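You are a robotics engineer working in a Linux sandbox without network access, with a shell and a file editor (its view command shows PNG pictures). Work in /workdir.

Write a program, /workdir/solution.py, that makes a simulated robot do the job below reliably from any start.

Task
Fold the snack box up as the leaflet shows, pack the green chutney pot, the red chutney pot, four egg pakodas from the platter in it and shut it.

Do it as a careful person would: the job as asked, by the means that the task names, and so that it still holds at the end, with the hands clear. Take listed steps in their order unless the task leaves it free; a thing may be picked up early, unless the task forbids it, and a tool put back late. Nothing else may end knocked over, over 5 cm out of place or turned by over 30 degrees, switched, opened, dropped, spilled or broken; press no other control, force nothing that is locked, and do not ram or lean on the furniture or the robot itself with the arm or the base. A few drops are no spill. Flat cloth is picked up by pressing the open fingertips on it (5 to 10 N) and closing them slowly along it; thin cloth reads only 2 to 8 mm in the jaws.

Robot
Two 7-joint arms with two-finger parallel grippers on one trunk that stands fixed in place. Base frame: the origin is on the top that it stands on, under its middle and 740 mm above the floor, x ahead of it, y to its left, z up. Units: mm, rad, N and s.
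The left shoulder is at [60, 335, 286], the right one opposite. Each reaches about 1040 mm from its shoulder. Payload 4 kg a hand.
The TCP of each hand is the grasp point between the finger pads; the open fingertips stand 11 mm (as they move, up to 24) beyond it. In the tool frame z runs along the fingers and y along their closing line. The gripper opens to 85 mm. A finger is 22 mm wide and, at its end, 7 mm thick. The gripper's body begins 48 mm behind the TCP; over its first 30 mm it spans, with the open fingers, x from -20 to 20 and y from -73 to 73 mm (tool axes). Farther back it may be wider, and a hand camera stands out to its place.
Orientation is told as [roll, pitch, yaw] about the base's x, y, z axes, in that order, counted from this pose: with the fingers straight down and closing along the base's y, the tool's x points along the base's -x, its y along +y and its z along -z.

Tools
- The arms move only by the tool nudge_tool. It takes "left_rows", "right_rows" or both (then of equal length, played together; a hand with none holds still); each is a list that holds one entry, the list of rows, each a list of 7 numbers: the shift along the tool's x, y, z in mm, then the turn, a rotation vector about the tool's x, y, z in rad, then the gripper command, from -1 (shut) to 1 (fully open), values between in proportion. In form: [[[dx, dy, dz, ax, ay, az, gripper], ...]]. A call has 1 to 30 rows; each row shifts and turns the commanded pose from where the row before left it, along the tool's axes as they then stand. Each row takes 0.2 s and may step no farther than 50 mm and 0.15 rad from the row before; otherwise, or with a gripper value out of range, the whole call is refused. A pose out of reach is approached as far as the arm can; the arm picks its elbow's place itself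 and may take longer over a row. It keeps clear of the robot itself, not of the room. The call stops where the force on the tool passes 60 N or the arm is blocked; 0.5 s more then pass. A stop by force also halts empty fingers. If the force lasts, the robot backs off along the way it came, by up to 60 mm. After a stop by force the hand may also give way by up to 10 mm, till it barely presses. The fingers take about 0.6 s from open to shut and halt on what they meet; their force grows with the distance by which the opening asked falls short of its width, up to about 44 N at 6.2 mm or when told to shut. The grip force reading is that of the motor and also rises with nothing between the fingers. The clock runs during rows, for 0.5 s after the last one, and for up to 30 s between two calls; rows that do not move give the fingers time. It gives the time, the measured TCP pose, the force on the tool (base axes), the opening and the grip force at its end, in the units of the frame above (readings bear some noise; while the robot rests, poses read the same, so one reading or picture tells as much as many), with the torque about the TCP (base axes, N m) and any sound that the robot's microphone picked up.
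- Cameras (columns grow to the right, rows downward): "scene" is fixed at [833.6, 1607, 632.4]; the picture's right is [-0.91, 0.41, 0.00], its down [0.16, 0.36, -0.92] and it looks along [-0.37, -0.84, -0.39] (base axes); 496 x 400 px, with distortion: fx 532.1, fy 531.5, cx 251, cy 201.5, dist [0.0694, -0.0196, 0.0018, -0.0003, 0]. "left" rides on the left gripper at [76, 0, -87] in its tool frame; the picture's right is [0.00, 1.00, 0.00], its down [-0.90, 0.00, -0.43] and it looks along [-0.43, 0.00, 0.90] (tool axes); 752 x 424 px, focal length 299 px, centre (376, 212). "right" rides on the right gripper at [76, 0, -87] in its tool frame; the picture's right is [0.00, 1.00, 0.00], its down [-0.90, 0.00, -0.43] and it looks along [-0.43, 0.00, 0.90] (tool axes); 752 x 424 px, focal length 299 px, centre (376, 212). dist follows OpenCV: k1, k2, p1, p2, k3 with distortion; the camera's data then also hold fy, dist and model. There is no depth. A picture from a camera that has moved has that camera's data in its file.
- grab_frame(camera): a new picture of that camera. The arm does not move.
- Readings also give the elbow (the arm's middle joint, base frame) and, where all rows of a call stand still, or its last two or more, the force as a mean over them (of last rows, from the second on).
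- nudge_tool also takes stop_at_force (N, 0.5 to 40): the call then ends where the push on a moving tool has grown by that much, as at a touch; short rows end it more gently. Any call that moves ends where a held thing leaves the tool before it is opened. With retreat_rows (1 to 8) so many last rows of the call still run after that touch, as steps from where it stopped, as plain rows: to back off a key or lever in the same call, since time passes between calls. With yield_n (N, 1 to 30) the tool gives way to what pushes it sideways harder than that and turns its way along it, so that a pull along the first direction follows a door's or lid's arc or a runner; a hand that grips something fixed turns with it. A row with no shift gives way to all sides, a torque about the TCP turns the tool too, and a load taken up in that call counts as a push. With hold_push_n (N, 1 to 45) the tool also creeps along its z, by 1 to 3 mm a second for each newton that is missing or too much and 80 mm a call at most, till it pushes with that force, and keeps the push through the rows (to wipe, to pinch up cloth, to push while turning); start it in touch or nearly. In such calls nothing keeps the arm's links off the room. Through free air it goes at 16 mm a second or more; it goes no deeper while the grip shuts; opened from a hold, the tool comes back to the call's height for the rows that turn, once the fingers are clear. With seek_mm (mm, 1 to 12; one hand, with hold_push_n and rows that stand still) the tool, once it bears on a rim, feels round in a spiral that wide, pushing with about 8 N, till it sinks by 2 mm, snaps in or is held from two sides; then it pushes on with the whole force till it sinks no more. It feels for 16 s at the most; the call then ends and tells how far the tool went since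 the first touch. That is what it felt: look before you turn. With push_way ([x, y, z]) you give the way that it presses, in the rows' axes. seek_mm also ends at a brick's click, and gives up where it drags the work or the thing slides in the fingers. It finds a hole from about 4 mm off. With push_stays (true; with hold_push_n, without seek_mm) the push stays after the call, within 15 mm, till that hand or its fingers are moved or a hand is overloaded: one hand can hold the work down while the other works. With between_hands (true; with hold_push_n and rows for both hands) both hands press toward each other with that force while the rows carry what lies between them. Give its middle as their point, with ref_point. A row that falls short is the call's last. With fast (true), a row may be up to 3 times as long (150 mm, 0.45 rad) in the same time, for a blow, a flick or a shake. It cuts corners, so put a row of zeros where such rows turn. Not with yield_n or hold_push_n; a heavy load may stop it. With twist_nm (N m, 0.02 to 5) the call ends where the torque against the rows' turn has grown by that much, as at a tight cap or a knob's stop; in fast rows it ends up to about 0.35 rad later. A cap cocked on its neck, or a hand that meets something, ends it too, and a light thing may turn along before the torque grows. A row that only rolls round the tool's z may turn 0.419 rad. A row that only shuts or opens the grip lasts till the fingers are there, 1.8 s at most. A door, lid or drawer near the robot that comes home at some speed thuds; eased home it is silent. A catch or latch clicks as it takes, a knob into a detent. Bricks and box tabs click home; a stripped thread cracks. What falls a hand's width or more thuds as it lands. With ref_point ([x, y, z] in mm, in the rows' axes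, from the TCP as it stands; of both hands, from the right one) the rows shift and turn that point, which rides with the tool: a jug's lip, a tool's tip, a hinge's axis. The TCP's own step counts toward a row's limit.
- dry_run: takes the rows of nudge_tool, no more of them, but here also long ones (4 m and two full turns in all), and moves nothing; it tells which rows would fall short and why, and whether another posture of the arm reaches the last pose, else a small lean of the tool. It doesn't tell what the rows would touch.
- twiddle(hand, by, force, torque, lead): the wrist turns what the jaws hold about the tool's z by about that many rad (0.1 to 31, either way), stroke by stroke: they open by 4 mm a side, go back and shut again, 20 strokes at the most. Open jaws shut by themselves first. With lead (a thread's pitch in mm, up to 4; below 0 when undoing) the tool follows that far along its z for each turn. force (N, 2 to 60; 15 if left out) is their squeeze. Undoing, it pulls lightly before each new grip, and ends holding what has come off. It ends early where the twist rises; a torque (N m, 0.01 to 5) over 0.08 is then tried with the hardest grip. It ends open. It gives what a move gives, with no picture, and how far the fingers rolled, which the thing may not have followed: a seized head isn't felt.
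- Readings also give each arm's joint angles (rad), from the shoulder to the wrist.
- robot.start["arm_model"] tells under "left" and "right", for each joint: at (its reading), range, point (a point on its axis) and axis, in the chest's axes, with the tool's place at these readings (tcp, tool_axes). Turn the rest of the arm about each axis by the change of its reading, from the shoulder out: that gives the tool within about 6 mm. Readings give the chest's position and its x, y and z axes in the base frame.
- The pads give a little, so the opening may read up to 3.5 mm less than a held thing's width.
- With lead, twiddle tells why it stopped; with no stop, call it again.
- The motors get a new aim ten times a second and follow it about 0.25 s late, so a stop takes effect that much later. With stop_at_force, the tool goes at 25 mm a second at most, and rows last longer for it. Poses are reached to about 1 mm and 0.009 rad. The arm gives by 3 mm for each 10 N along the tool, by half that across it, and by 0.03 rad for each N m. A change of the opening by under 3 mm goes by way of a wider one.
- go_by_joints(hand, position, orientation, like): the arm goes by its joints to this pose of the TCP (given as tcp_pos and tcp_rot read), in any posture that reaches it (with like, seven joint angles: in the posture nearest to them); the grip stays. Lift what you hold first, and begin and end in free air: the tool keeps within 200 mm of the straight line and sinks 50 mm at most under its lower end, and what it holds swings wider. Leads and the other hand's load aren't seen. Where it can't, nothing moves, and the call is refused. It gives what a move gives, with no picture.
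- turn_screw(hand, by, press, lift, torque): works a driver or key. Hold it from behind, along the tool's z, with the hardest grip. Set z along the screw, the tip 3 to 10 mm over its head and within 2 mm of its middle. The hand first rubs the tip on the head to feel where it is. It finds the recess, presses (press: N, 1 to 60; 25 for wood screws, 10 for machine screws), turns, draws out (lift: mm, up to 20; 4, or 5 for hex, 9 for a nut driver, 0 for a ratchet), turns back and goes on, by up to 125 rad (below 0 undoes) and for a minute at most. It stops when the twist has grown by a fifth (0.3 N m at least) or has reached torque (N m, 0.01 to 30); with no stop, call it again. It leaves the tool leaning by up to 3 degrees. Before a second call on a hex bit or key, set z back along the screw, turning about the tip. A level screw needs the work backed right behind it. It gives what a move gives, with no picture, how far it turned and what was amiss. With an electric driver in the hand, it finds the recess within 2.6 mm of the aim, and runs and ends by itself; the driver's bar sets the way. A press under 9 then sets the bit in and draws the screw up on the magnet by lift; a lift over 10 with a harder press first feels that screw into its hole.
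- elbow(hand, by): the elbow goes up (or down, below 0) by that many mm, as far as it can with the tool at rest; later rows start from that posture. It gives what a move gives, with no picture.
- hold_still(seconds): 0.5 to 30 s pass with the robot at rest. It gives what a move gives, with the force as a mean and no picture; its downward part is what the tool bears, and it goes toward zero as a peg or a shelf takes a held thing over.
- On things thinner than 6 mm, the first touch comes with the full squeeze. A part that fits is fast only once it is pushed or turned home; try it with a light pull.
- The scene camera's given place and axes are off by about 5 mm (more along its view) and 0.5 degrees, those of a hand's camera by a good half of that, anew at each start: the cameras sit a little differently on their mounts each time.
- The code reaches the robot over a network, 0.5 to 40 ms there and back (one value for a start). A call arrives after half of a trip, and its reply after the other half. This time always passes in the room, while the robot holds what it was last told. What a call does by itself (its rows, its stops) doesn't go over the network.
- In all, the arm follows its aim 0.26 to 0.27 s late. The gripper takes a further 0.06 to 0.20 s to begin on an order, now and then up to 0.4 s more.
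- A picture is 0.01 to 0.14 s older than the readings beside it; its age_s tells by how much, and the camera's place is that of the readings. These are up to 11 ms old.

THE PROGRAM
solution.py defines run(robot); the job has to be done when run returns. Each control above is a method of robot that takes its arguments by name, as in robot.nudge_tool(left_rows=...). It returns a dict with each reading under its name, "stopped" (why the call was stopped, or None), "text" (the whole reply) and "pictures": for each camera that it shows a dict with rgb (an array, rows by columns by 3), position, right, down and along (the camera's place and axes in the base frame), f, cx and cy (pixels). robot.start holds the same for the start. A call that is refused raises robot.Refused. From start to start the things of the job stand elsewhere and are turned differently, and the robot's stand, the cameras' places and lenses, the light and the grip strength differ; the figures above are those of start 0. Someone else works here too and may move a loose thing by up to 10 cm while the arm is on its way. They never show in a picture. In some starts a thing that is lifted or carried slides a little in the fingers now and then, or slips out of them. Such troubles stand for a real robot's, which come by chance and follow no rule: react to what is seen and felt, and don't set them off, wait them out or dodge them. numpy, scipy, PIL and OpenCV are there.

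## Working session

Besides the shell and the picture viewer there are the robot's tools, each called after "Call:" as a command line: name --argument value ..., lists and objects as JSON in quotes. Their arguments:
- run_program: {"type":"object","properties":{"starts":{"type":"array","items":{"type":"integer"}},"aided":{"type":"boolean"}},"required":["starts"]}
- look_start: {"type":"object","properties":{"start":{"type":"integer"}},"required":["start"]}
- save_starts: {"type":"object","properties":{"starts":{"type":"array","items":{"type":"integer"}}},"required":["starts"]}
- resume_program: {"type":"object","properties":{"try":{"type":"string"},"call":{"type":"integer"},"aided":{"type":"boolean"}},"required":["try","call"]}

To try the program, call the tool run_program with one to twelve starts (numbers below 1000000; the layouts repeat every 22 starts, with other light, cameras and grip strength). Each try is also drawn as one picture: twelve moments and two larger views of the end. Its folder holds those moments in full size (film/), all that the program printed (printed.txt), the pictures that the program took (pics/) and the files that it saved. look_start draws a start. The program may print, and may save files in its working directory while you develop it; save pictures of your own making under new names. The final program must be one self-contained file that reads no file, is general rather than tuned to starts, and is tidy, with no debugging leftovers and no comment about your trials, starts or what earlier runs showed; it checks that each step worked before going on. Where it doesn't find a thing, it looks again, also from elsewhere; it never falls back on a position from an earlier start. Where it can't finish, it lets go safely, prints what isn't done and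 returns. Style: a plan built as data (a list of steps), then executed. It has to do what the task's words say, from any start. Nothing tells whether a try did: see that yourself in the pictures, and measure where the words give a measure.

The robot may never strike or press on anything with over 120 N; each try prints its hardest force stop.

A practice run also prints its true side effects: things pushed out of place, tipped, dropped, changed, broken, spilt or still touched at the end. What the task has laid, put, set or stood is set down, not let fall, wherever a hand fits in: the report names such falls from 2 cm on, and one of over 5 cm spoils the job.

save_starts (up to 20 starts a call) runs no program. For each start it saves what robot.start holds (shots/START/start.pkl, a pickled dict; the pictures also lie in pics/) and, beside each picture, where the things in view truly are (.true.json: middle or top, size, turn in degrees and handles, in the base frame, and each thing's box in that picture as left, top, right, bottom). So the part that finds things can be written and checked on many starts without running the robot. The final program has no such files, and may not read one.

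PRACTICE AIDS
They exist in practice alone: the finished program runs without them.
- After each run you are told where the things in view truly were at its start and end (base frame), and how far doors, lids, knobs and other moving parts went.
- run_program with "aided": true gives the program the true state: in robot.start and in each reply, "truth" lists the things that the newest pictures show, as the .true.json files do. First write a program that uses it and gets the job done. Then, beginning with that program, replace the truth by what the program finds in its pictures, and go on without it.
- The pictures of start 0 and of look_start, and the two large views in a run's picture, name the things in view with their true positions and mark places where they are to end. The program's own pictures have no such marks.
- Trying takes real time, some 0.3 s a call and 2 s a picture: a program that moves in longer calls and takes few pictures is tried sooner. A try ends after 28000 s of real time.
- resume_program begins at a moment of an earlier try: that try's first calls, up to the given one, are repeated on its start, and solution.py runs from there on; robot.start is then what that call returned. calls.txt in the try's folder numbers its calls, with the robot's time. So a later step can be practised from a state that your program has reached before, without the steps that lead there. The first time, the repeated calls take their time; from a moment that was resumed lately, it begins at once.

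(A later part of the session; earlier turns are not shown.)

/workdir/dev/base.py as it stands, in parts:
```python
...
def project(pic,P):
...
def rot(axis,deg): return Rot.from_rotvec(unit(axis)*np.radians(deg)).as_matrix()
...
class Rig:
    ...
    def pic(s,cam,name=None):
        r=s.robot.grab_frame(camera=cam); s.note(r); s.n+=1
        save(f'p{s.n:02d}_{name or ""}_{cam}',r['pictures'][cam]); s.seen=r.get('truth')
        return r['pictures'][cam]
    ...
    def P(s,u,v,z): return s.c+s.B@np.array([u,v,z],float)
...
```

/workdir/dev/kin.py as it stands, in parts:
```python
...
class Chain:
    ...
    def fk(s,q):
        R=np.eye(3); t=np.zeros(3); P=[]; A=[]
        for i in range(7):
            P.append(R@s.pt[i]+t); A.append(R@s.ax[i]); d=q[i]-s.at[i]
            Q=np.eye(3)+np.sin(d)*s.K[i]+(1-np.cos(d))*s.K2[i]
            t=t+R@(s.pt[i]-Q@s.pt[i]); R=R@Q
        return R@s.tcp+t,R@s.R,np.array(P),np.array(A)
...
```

View /workdir/runs/014_start4/film.png

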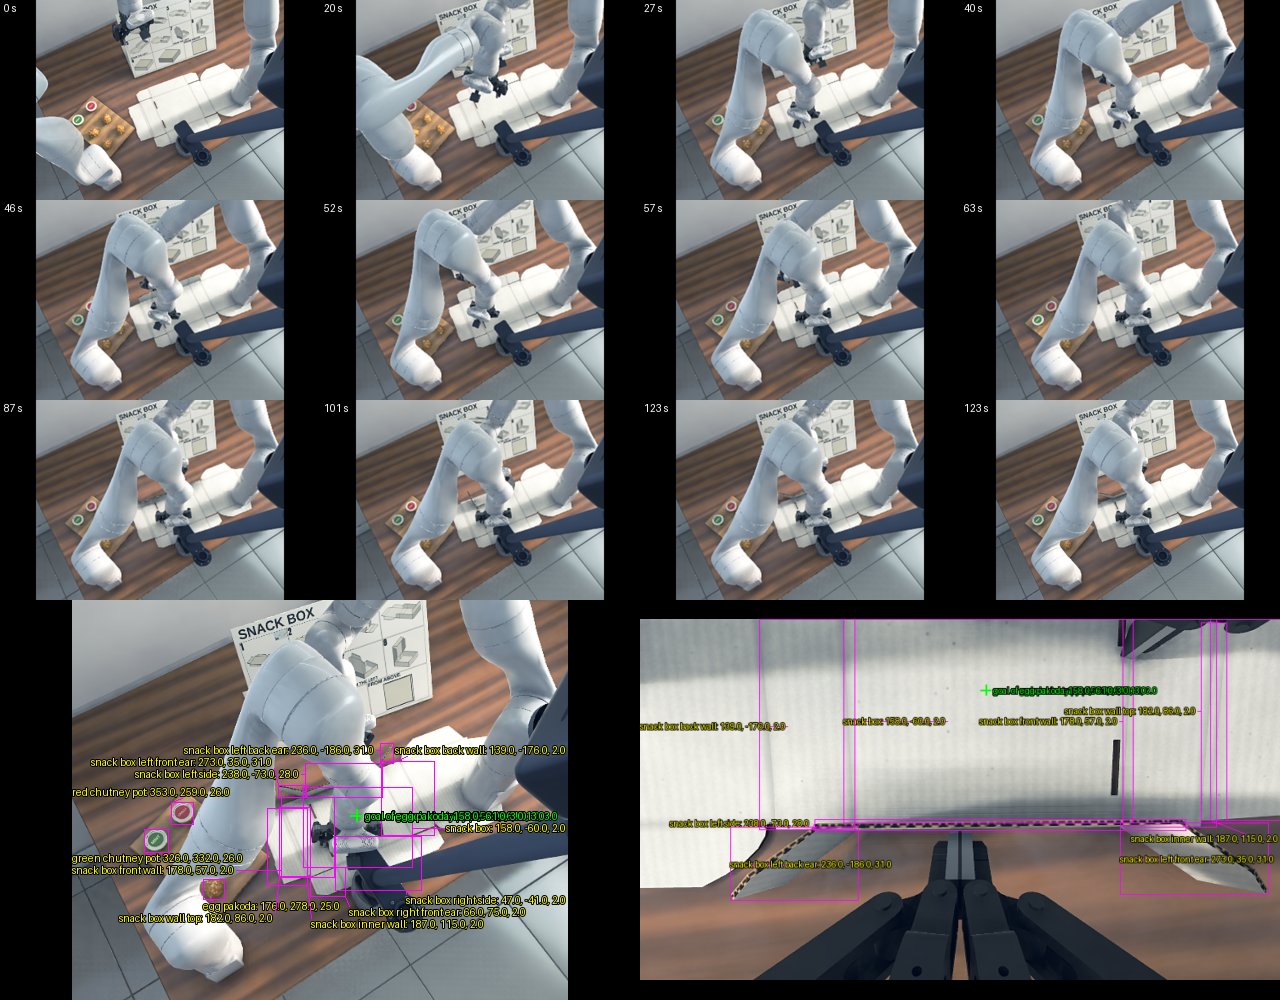

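View /workdir/dev/top0.png

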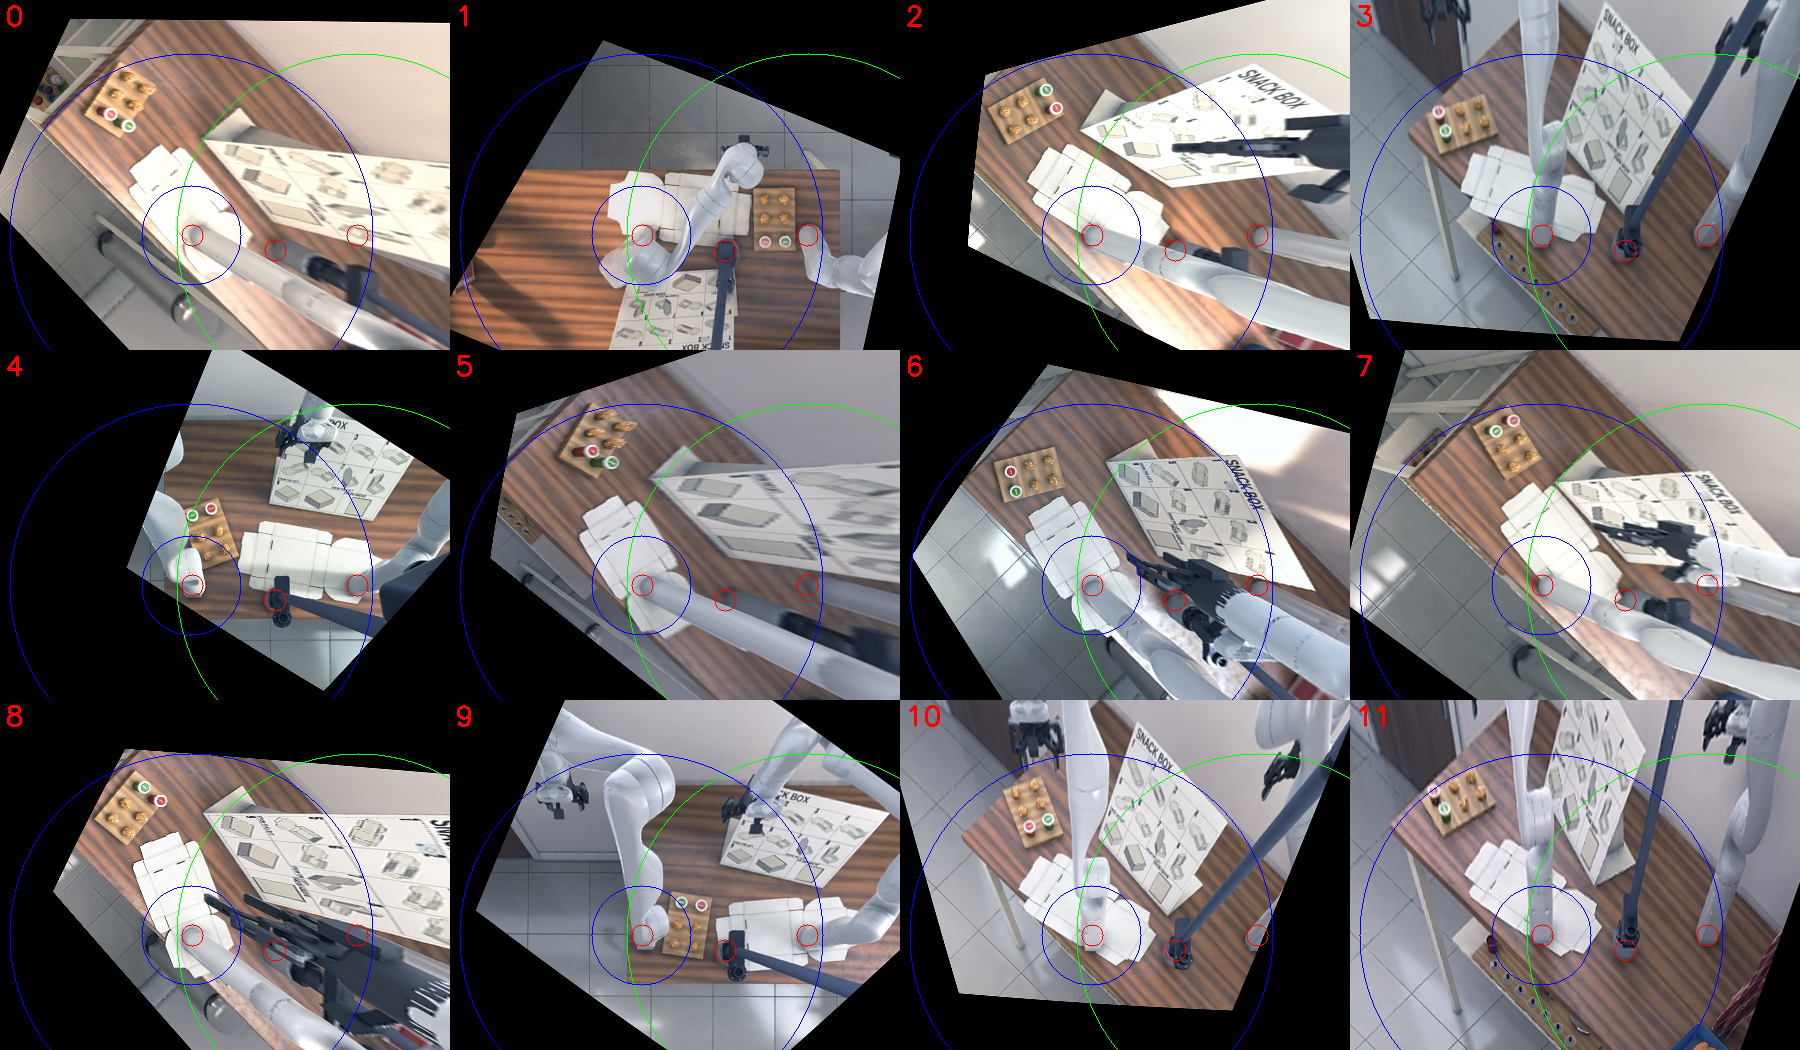

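View /workdir/dev/top1.png

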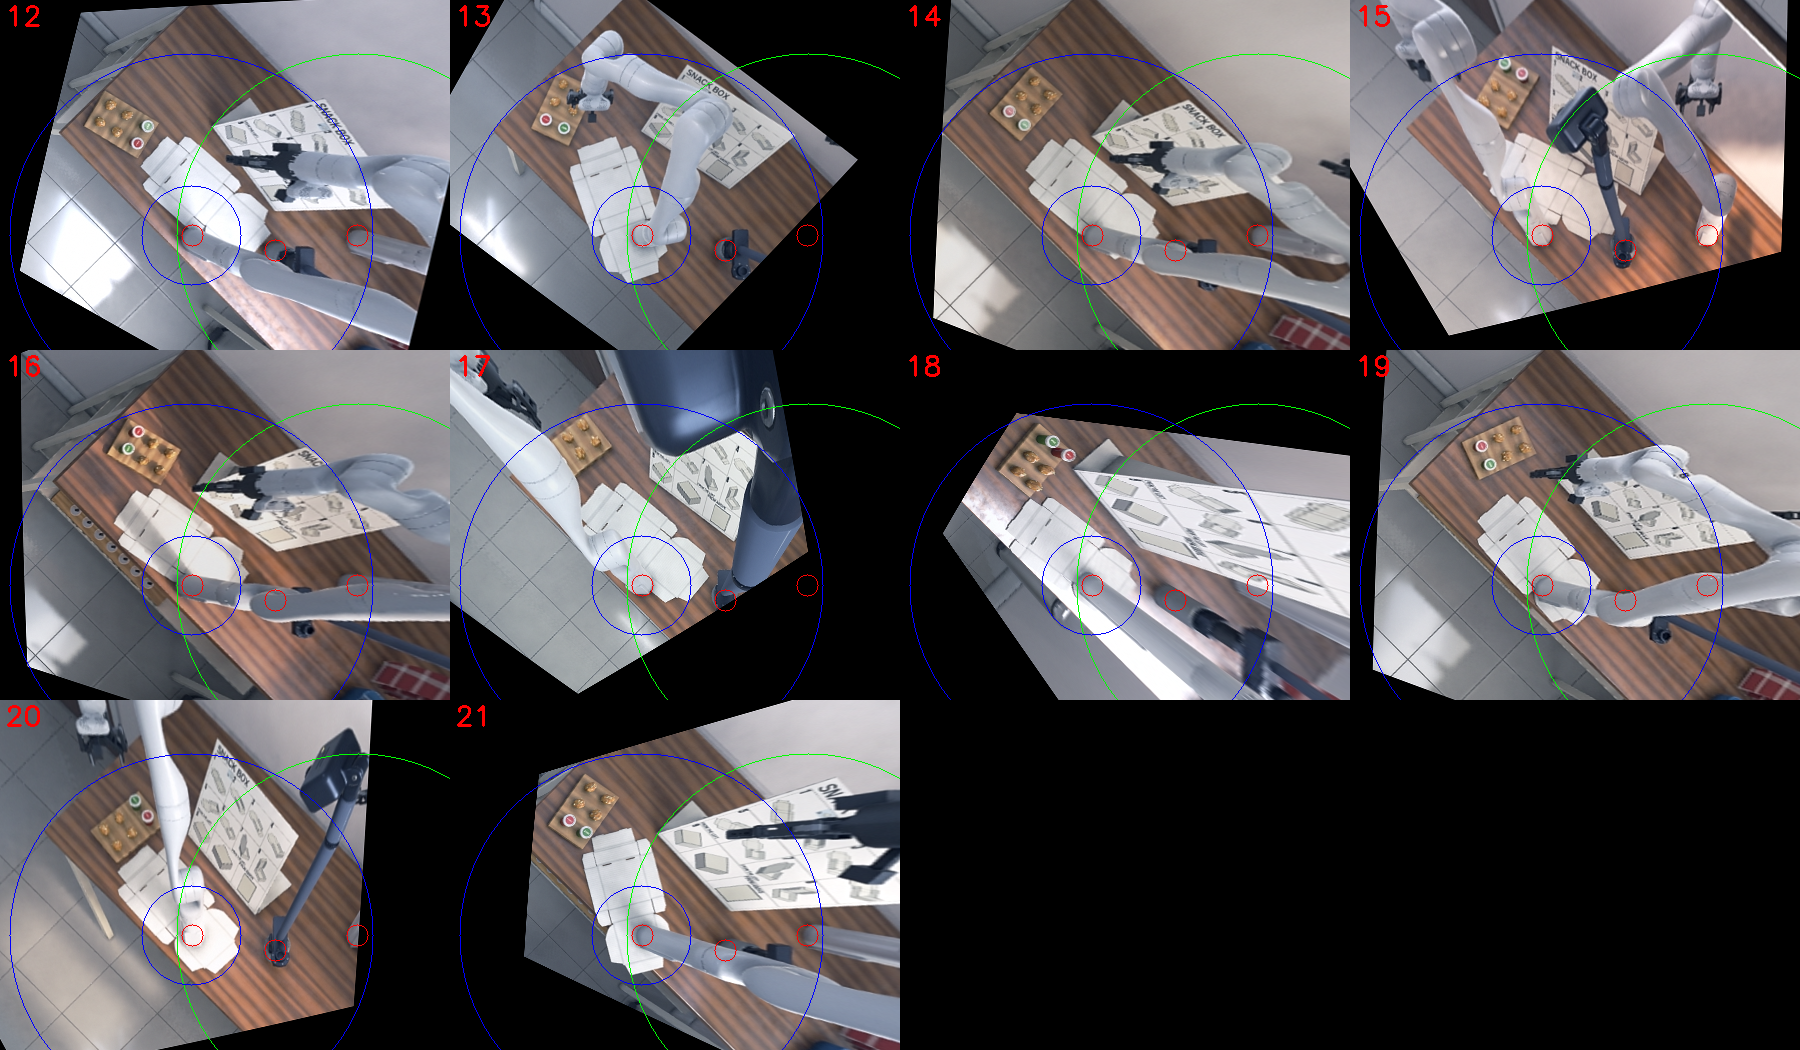

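```bash
cd /workdir; ls dev shots/0 shots/0/pics; python3 - <<'E'
import json,glob,numpy as np
for s in range(22):
    T={}
    for f in glob.glob(f'shots/{s}/pics/*.true.json'):
        d=json.load(open(f)); d=d['things'] if isinstance(d,dict) else d
        for x in d: T[x['name']]=x
    def st(n):
        if n not in T: return 'n/a'
        c=T[n].get('centre') or T[n].get('top'); return f"({c[0]:4.0f},{c[1]:4.0f}) s{(c[0]+c[1])/2**.5:4.0f} t{(c[0]-c[1])/2**.5:4.0f} y{T[n]['yaw']:4.0f}"
    print(s,'box',st('snack box'),'| leaf',st('snack box leaflet'),'| plat',st('platter'))
E
```

```text
dev:
__pycache__
base.py
blank.png
box.png
kin.py
leaf0.png
leaf1.png
leaf2.png
leaf3.png
leaf4.png
leaf5.png
log.sh
s1.py
s2.py
s3.py
scenes0.png
scenes1.png
sheet.png
sheet.py
top0.png
top1.png

shots/0:
pics
start.pkl

shots/0/pics:
000_left.json
000_left.png
000_left.true.json
000_right.json
000_right.png
000_right.true.json
000_scene.json
000_scene.png
000_scene.true.json
0 box ( 215, 420) s 449 t-145 y 130 | leaf ( 343, 121) s 328 t 157 y-140 | plat n/a
1 box ( 163, 113) s 195 t  35 y  -6 | leaf n/a | plat n/a
2 box ( 239, 388) s 443 t-105 y 148 | leaf ( 450, 170) s 438 t 198 y-122 | plat ( 555, 615) s 827 t -42 y-151
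3 box ( 247, 432) s 480 t-131 y 161 | leaf ( 353,  54) s 288 t 211 y-139 | plat ( 496, 640) s 803 t-102 y  19
4 box ( 162, -58) s  74 t 156 y 170 | leaf ( 448,-194) s 180 t 454 y-100 | plat ( 266, 269) s 378 t  -2 y -70
5 box ( 207, 420) s 443 t-151 y 121 | leaf n/a | plat ( 636, 559) s 845 t  54 y  59
6 box ( 225, 421) s 457 t-139 y 122 | leaf n/a | plat ( 523, 595) s 791 t -51 y  15
7 box ( 262, 332) s 420 t -49 y 128 | leaf n/a | plat ( 628, 501) s 798 t  90 y -59
8 box ( 266, 394) s 467 t -91 y 112 | leaf ( 442,  99) s 383 t 243 y-145 | plat ( 578, 588) s 824 t  -7 y-129
9 box (  77,-162) s -60 t 169 y-175 | leaf ( 404,-194) s 148 t 423 y-103 | plat ( 111, 164) s 194 t -37 y -99
10 box ( 219, 415) s 448 t-139 y 147 | leaf ( 374,  97) s 333 t 196 y-139 | plat ( 565, 568) s 801 t  -2 y 111
11 box ( 233, 423) s 464 t-134 y 145 | leaf n/a | plat ( 557, 655) s 857 t -69 y  31
12 box ( 277, 338) s 435 t -43 y 139 | leaf ( 403,  57) s 325 t 245 y-143 | plat ( 517, 624) s 807 t -76 y 149
13 box ( 234, 454) s 486 t-156 y 109 | leaf n/a | plat ( 561, 653) s 858 t -65 y  65
14 box ( 255, 401) s 464 t-103 y 140 | leaf n/a | plat ( 584, 612) s 846 t -20 y  48
15 box ( 278, 340) s 437 t -44 y 153 | leaf ( 401,  65) s 330 t 238 y-121 | plat ( 617, 462) s 763 t 110 y-121
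16 box ( 262, 417) s 480 t-110 y 145 | leaf ( 398,  86) s 342 t 221 y-126 | plat ( 597, 514) s 786 t  59 y -30
17 box ( 265, 382) s 457 t -83 y 141 | leaf ( 427,  74) s 354 t 250 y-127 | plat ( 583, 593) s 832 t  -7 y  38
18 box ( 221, 456) s 479 t-166 y 143 | leaf ( 430, 186) s 436 t 173 y-139 | plat ( 568, 566) s 802 t   1 y-130
19 box ( 233, 408) s 453 t-124 y 132 | leaf ( 399,  73) s 334 t 231 y-138 | plat ( 621, 521) s 808 t  71 y  25
20 box ( 219, 440) s 466 t-156 y 132 | leaf n/a | plat ( 487, 594) s 764 t -76 y-141
21 box ( 274, 423) s 493 t-105 y 104 | leaf n/a | plat ( 554, 589) s 808 t -25 y  55
```

```bash
cd /workdir; python3 - <<'E'
import pickle,numpy as np,sys
sys.path.insert(0,'dev')
from base import *
from kin import *
np.set_printoptions(precision=3,suppress=True)
for n in (0,7):
    st=pickle.load(open(f'shots/{n}/start.pkl','rb'))
    for h in('left','right'):
        c=Chain(st,h); p,R,P,A=c.fk(np.zeros(7))
        print(n,h,'lim',c.lim.tolist() if n==0 else '');print(P.round(1).tolist()); print(A.round(3).tolist()); print(p.round(1),R.round(3).tolist())
print([ (n,pickle.load(open(f'shots/{n}/start.pkl','rb'))['chest position']) for n in range(0,22,3)])
print(st.keys()); print(st['text'][:1500])
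E
cat shots/2/pics/000_scene.true.json | head -c 2500
```

```text
0 left lim [[-3.05433, 3.05433], [-2.19911, 2.19911], [-3.05433, 3.05433], [0.03491, 2.53073], [-3.05433, 3.05433], [-2.04204, 2.04204], [-3.05433, 3.05433]]
[[60.2, 330.0, 157.5], [60.2, 335.4, 285.8], [60.2, 341.7, 496.3], [60.2, 335.4, 706.6], [60.2, 329.0, 915.1], [60.2, 328.8, 1021.0], [60.2, 328.6, 1188.5]]
[[0.0, 0.0, -1.0], [0.0, 1.0, 0.0], [-0.0, 0.0, 1.0], [-0.0, 1.0, 0.0], [-0.0, -0.0, 1.0], [-0.0, 1.0, 0.0], [-0.0, -0.0, 1.0]]
[  60.2  328.6 1330.5] [[-1.0, 0.0, -0.0], [-0.0, -1.0, -0.0], [-0.0, -0.0, 1.0]]
0 right lim [[-3.05433, 3.05433], [-2.19911, 2.19911], [-3.05433, 3.05433], [0.03491, 2.53073], [-3.05433, 3.05433], [-2.04204, 2.04204], [-3.05433, 3.05433]]
[[60.2, -330.0, 157.5], [60.2, -335.4, 285.8], [60.3, -341.7, 496.2], [60.2, -335.3, 706.6], [60.2, -329.0, 915.1], [60.2, -328.7, 1021.0], [60.2, -328.6, 1188.4]]
[[0.0, 0.0, 1.0], [0.0, 1.0, 0.0], [0.0, 0.0, -1.0], [0.0, 1.0, 0.0], [-0.0, 0.0, -1.0], [0.0, 1.0, 0.0], [0.0, 0.0, -1.0]]
[  60.2 -328.7 1330.5] [[-1.0, -0.0, -0.0], [0.0, -1.0, -0.0], [-0.0, -0.0, 1.0]]
7 left lim 
[[60.1, 330.0, 157.5], [60.1, 335.4, 285.8], [60.0, 341.8, 496.2], [60.0, 335.4, 706.6], [60.0, 328.9, 915.1], [60.0, 328.8, 1021.0], [60.0, 328.7, 1188.4]]
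[[0.0, 0.0, -1.0], [-0.0, 1.0, 0.0], [-0.0, -0.0, 1.0], [-0.0, 1.0, 0.0], [-0.0, -0.0, 1.0], [-0.0, 1.0, 0.0], [-0.0, -0.0, 1.0]]
[  60.   328.7 1330.5] [[-1.0, 0.0, -0.0], [-0.0, -1.0, -0.0], [-0.0, -0.0, 1.0]]
7 right lim 
[[60.1, -330.0, 157.5], [60.1, -335.4, 285.8], [60.1, -341.8, 496.2], [60.1, -335.5, 706.5], [60.1, -329.0, 915.0], [60.1, -328.8, 1020.9], [60.1, -328.7, 1188.3]]
[[0.0, 0.0, 1.0], [-0.0, 1.0, 0.0], [-0.0, -0.0, -1.0], [-0.0, 1.0, -0.0], [0.0, -0.0, -1.0], [-0.0, 1.0, 0.0], [0.0, -0.0, -1.0]]
[  60.2 -328.6 1330.4] [[-1.0, 0.0, -0.0], [-0.0, -1.0, 0.0], [-0.0, 0.0, 1.0]]
[(0, [0.2, -0.0, 285.8]), (3, [0.0, 0.0, 285.9]), (6, [-0.1, 0.1, 285.8]), (9, [0.1, -0.1, 285.7]), (12, [0.1, 0.1, 285.9]), (15, [-0.0, -0.0, 286.0]), (18, [-0.0, 0.0, 285.9]), (21, [0.0, 0.1, 285.6])]
dict_keys(['stopped', 'text', 'clock', 'left_tcp_pos', 'left_tcp_rot', 'left_ft_force', 'left_wrist_torque', 'left_opening', 'left_finger_force', 'left_joint angles', 'left_elbow', 'right_tcp_pos', 'right_tcp_rot', 'right_ft_force', 'right_wrist_torque', 'right_opening', 'right_finger_force', 'right_joint angles', 'right_elbow', 'chest position', 'chest axes', 'pictures', 'arm_model'])
clock: 0.0
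left_tcp_pos: [409.5, 503.7, 279.5]
left_tcp_rot: [0.0, 0.0, 0.0]
left_ft_force: [-0.4, -0.2, 0.0]
left_wrist_torque: [-0.01, 0.02, 0.02]
left_opening: 85.3
left_finger_force: 0.1
left_joint angles: [0.044, 0.248, 0.646, 1.707, -0.157, 1.237, -2.503]
left_elbow: [166.3, 333.1, 693.2]
right_tcp_pos: [364.0, -257.6, 244.3]
right_tcp_rot: [0.0, -0.002, 0.0]
right_ft_force: [-0.1, 0.1, 0.0]
right_wrist_torque: [0.03, 0.0, 0.04]
right_opening: 85.0
right_finger_force: 0.2
right_joint angles: [-1.808, -0.585, -1.424, 1.96, -0.599, 1.325, -2.566]
right_elbow: [105.5, -98.9, 633.1]
chest position: [0.1, -0.0, 285.8]
chest axes: [[1.0, 0.0, 0.0], [0.0, 1.0, 0.0], [0.0, 0.0, 1.0]]
{"time_s": 0.0, "things": [{"name": "snack box", "centre": [239.0, 388.0, 2.0], "size": [173.0, 183.0, 3.0], "yaw": 148.0, "tilt": 0, "foot_top_z": [0.0, 3.0], "box": [230, 178, 344, 250]}, {"name": "green chutney pot", "centre": [627.0, 566.0, 26.0], "size": [46.0, 46.0, 27.0], "yaw": -151.0, "tilt": 0, "foot_top_z": [12.0, 39.0], "box": [61, 263, 91, 291]}, {"name": "snack box inside", "top": [238.0, 387.0, 3.0], "size": [146.0, 146.0], "yaw": 148.0}, {"name": "red chutney pot", "centre": [558.0, 528.0, 26.0], "size": [46.0, 46.0, 27.0], "yaw": -151.0, "tilt": 0, "foot_top_z": [12.0, 39.0], "box": [106, 246, 134, 273]}, {"name": "egg pakoda", "centre": [549.0, 705.0, 25.0], "size": [42.0, 38.0, 26.0], "yaw": 29.0, "tilt": 0, "foot_top_z": [12.0, 38.0], "box": [100, 332, 131, 358]}, {"name": "egg pakoda", "centre": [481.0, 667.0, 25.0], "size": [42.0, 38.0, 26.0], "yaw": 99.0, "tilt": 0, "foot_top_z": [12.0, 38.0], "box": [151, 308, 176, 332]}, {"name": "egg pakoda", "centre": [518.0, 601.0, 25.0], "size": [42.0, 38.0, 26.0], "yaw": -121.0, "tilt": 0, "foot_top_z": [12.0, 38.0], "box": [129, 280, 153, 301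]}, {"name": "egg pakoda", "centre": [586.0, 639.0, 25.0], "size": [42.0, 38.0, 26.0], "yaw": 169.0, "tilt": 0, "foot_top_z": [12.0, 38.0], "box": [82, 300, 111, 322]}, {"name": "snack box left front ear", "centre": [397.0, 428.0, 2.0], "handles": [[400.0, 453.0, 2.0]], "moves": "turns", "axis": [0.85, -0.53, 0.0], "pivot": [382.0, 403.0, 2.0], "now": -0.0, "shut_open": [90.0, 0.0], "box": [197, 216, 229, 241]}, {"name": "snack box wall top", "centre": [317.0, 514.0, 2.0], "moves": "turns", "axis": [0.85, -0.53, 0.0], "pivot": [315.0, 511.0, 2.0], "now": -0.0, "shut_open": [90.0, 0.0], "box": [217, 240, 300, 271]}, {"name": "snack box front wall", "centre": [301.0, 489.0, 2.0], "moves": "turns", "axis": [0.85, -0.53, 0.0], "pivot": [287.0, 466.0, 2.0], "now": -0.0, "shut_open": [90.0, 0.0], "box": [216, 224, 313, 270]}, {"name": "snack box inner wall", "centre": [333.0, 539.0, 2.0], "handles": [[342.0, 554.0, 2.0]], "moves": "turns", "axis": [0.85, -0.53, 0.0], "pivot": [319.0, 517.0, 2.0], "now": -0.0, "shut_open": [90.0, 0.0], "box": [204, 243, 299, 289]}, {"name": "snack box left side", "centre": [335.0, 328.0, 2.0], "moves": "turns", "axis": [-0.53, -0.85, 0.0], "pivot": [312.0, 342.0, 2.0], "now": 0.0, "shut_open": [90.0, 0.0], "box": [208, 172, 268, 223]}, {"name": "snack box leaflet", "centre": [450.0, 170.0, 133.0], "size": [420.0, 193.0, 265.0], 
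```

```bash
cd /workdir; python3 - <<'E'
import cv2,numpy as np
ims=[cv2.resize(cv2.imread(f'shots/{n}/pics/000_scene.png'),None,fx=1.25,fy=1.25) for n in (3,10,13,15,1,9)]
cv2.imwrite('dev/sheet.png',np.vstack([np.hstack(ims[:3]),np.hstack(ims[3:])]))
E
```

```text
(no output)
```

View /workdir/dev/sheet.png

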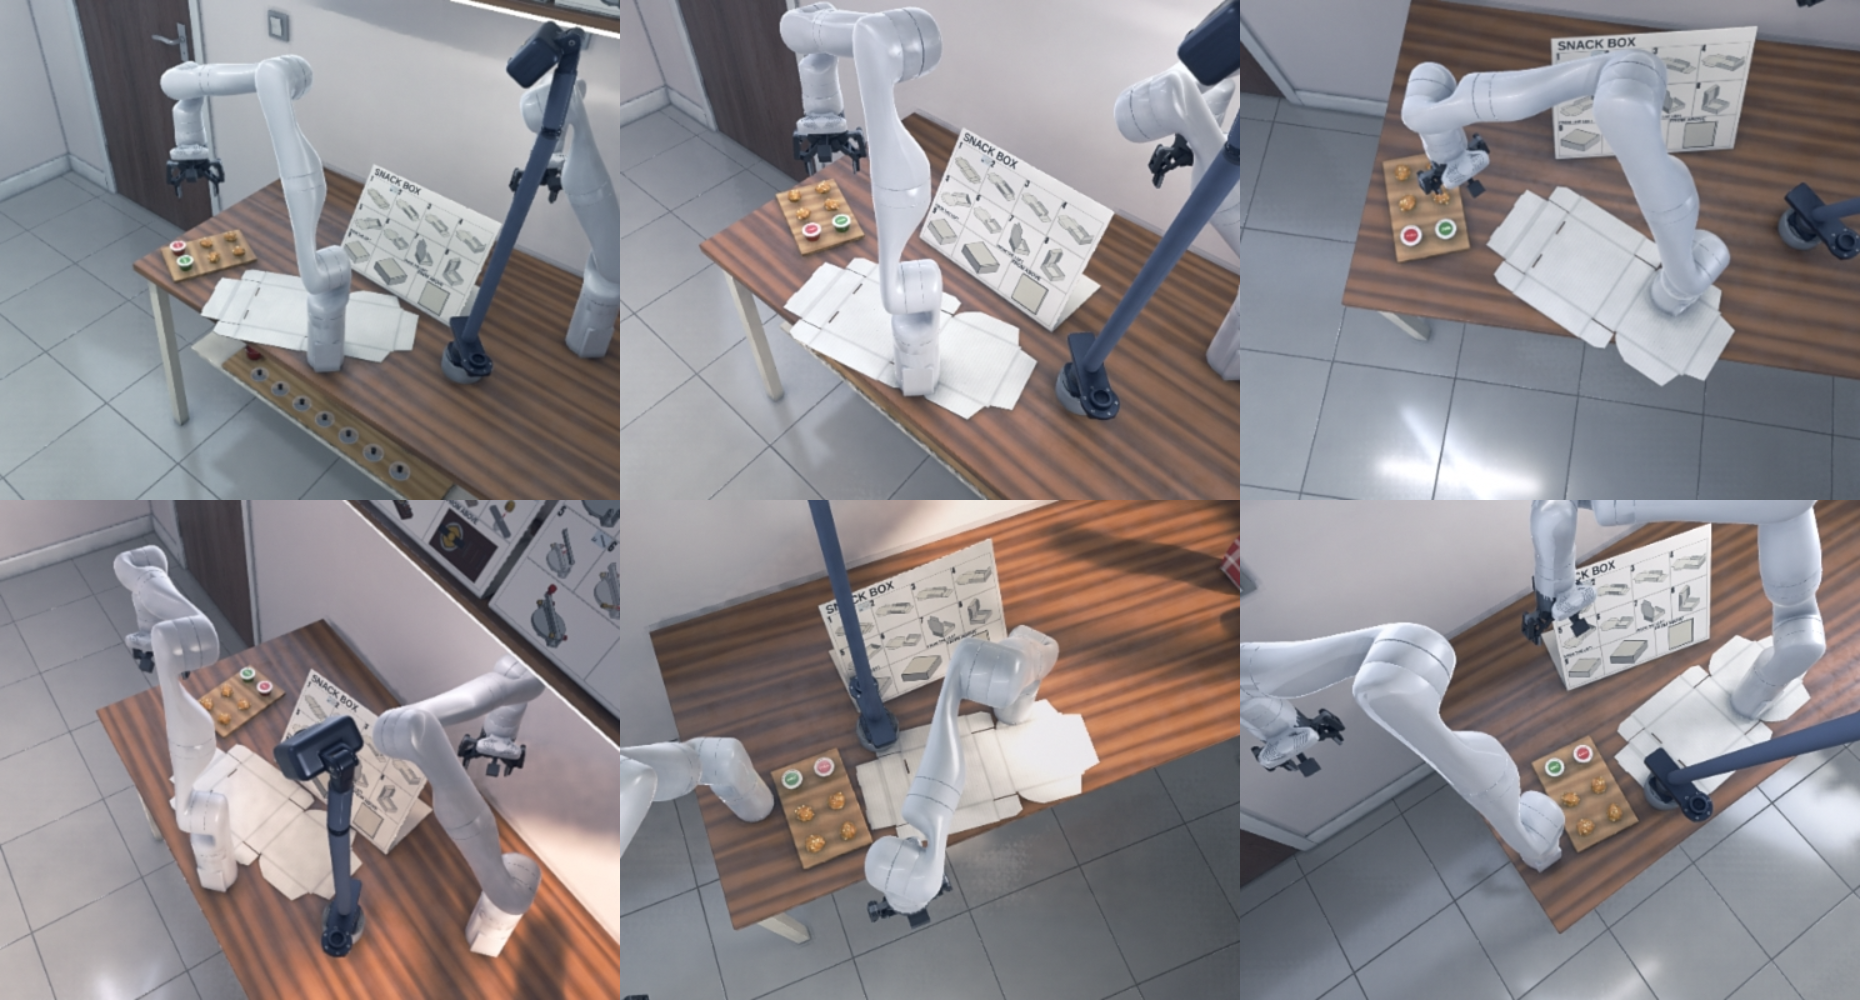

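```bash
cd /workdir; cat > dev/ov.py <<'E'
import pickle,sys,json,glob
sys.path.insert(0,'dev')
from base import *
out=[]
for n in (3,15,1,9,4,20):
    st=pickle.load(open(f'shots/{n}/start.pkl','rb')); pic=st['pictures']['scene']; K=1.25
    im=cv2.resize(pic['rgb'][:,:,::-1].copy(),None,fx=K,fy=K)
    def line(P,c):
        uv=project(pic,np.array(P,float))*K
        for a,b in zip(uv[:-1],uv[1:]):
            if np.isfinite(a).all() and np.isfinite(b).all(): cv2.line(im,tuple(a.round().astype(int).tolist()),tuple(b.round().astype(int).tolist()),c,1)
    a=np.linspace(0,2*np.pi,20)
    for z in range(0,1001,100): line(np.c_[25*np.cos(a),25*np.sin(a),z+0*a],(0,0,255))
    line(np.c_[60*np.cos(a),60*np.sin(a),60+0*a],(0,255,255))
    for f in glob.glob(f'shots/{n}/pics/*.true.json'):
        for x in json.load(open(f))['things']:
            if x['name']=='snack box leaflet':
                B=rot([0,0,1],x['yaw']); c=np.array([*x['centre'][:2],0])
                line([c+B@p for p in np.array([[-210,-96,0],[210,-96,0],[210,57,265],[-210,57,265],[-210,-96,0],[-210,96,0],[210,96,0],[210,-96,0]])],(0,255,0))
    out.append(im)
cv2.imwrite('dev/sheet.png',np.vstack([np.hstack(out[:3]),np.hstack(out[3:])]))
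E
python3 dev/ov.py
```

```text
(no output)
```

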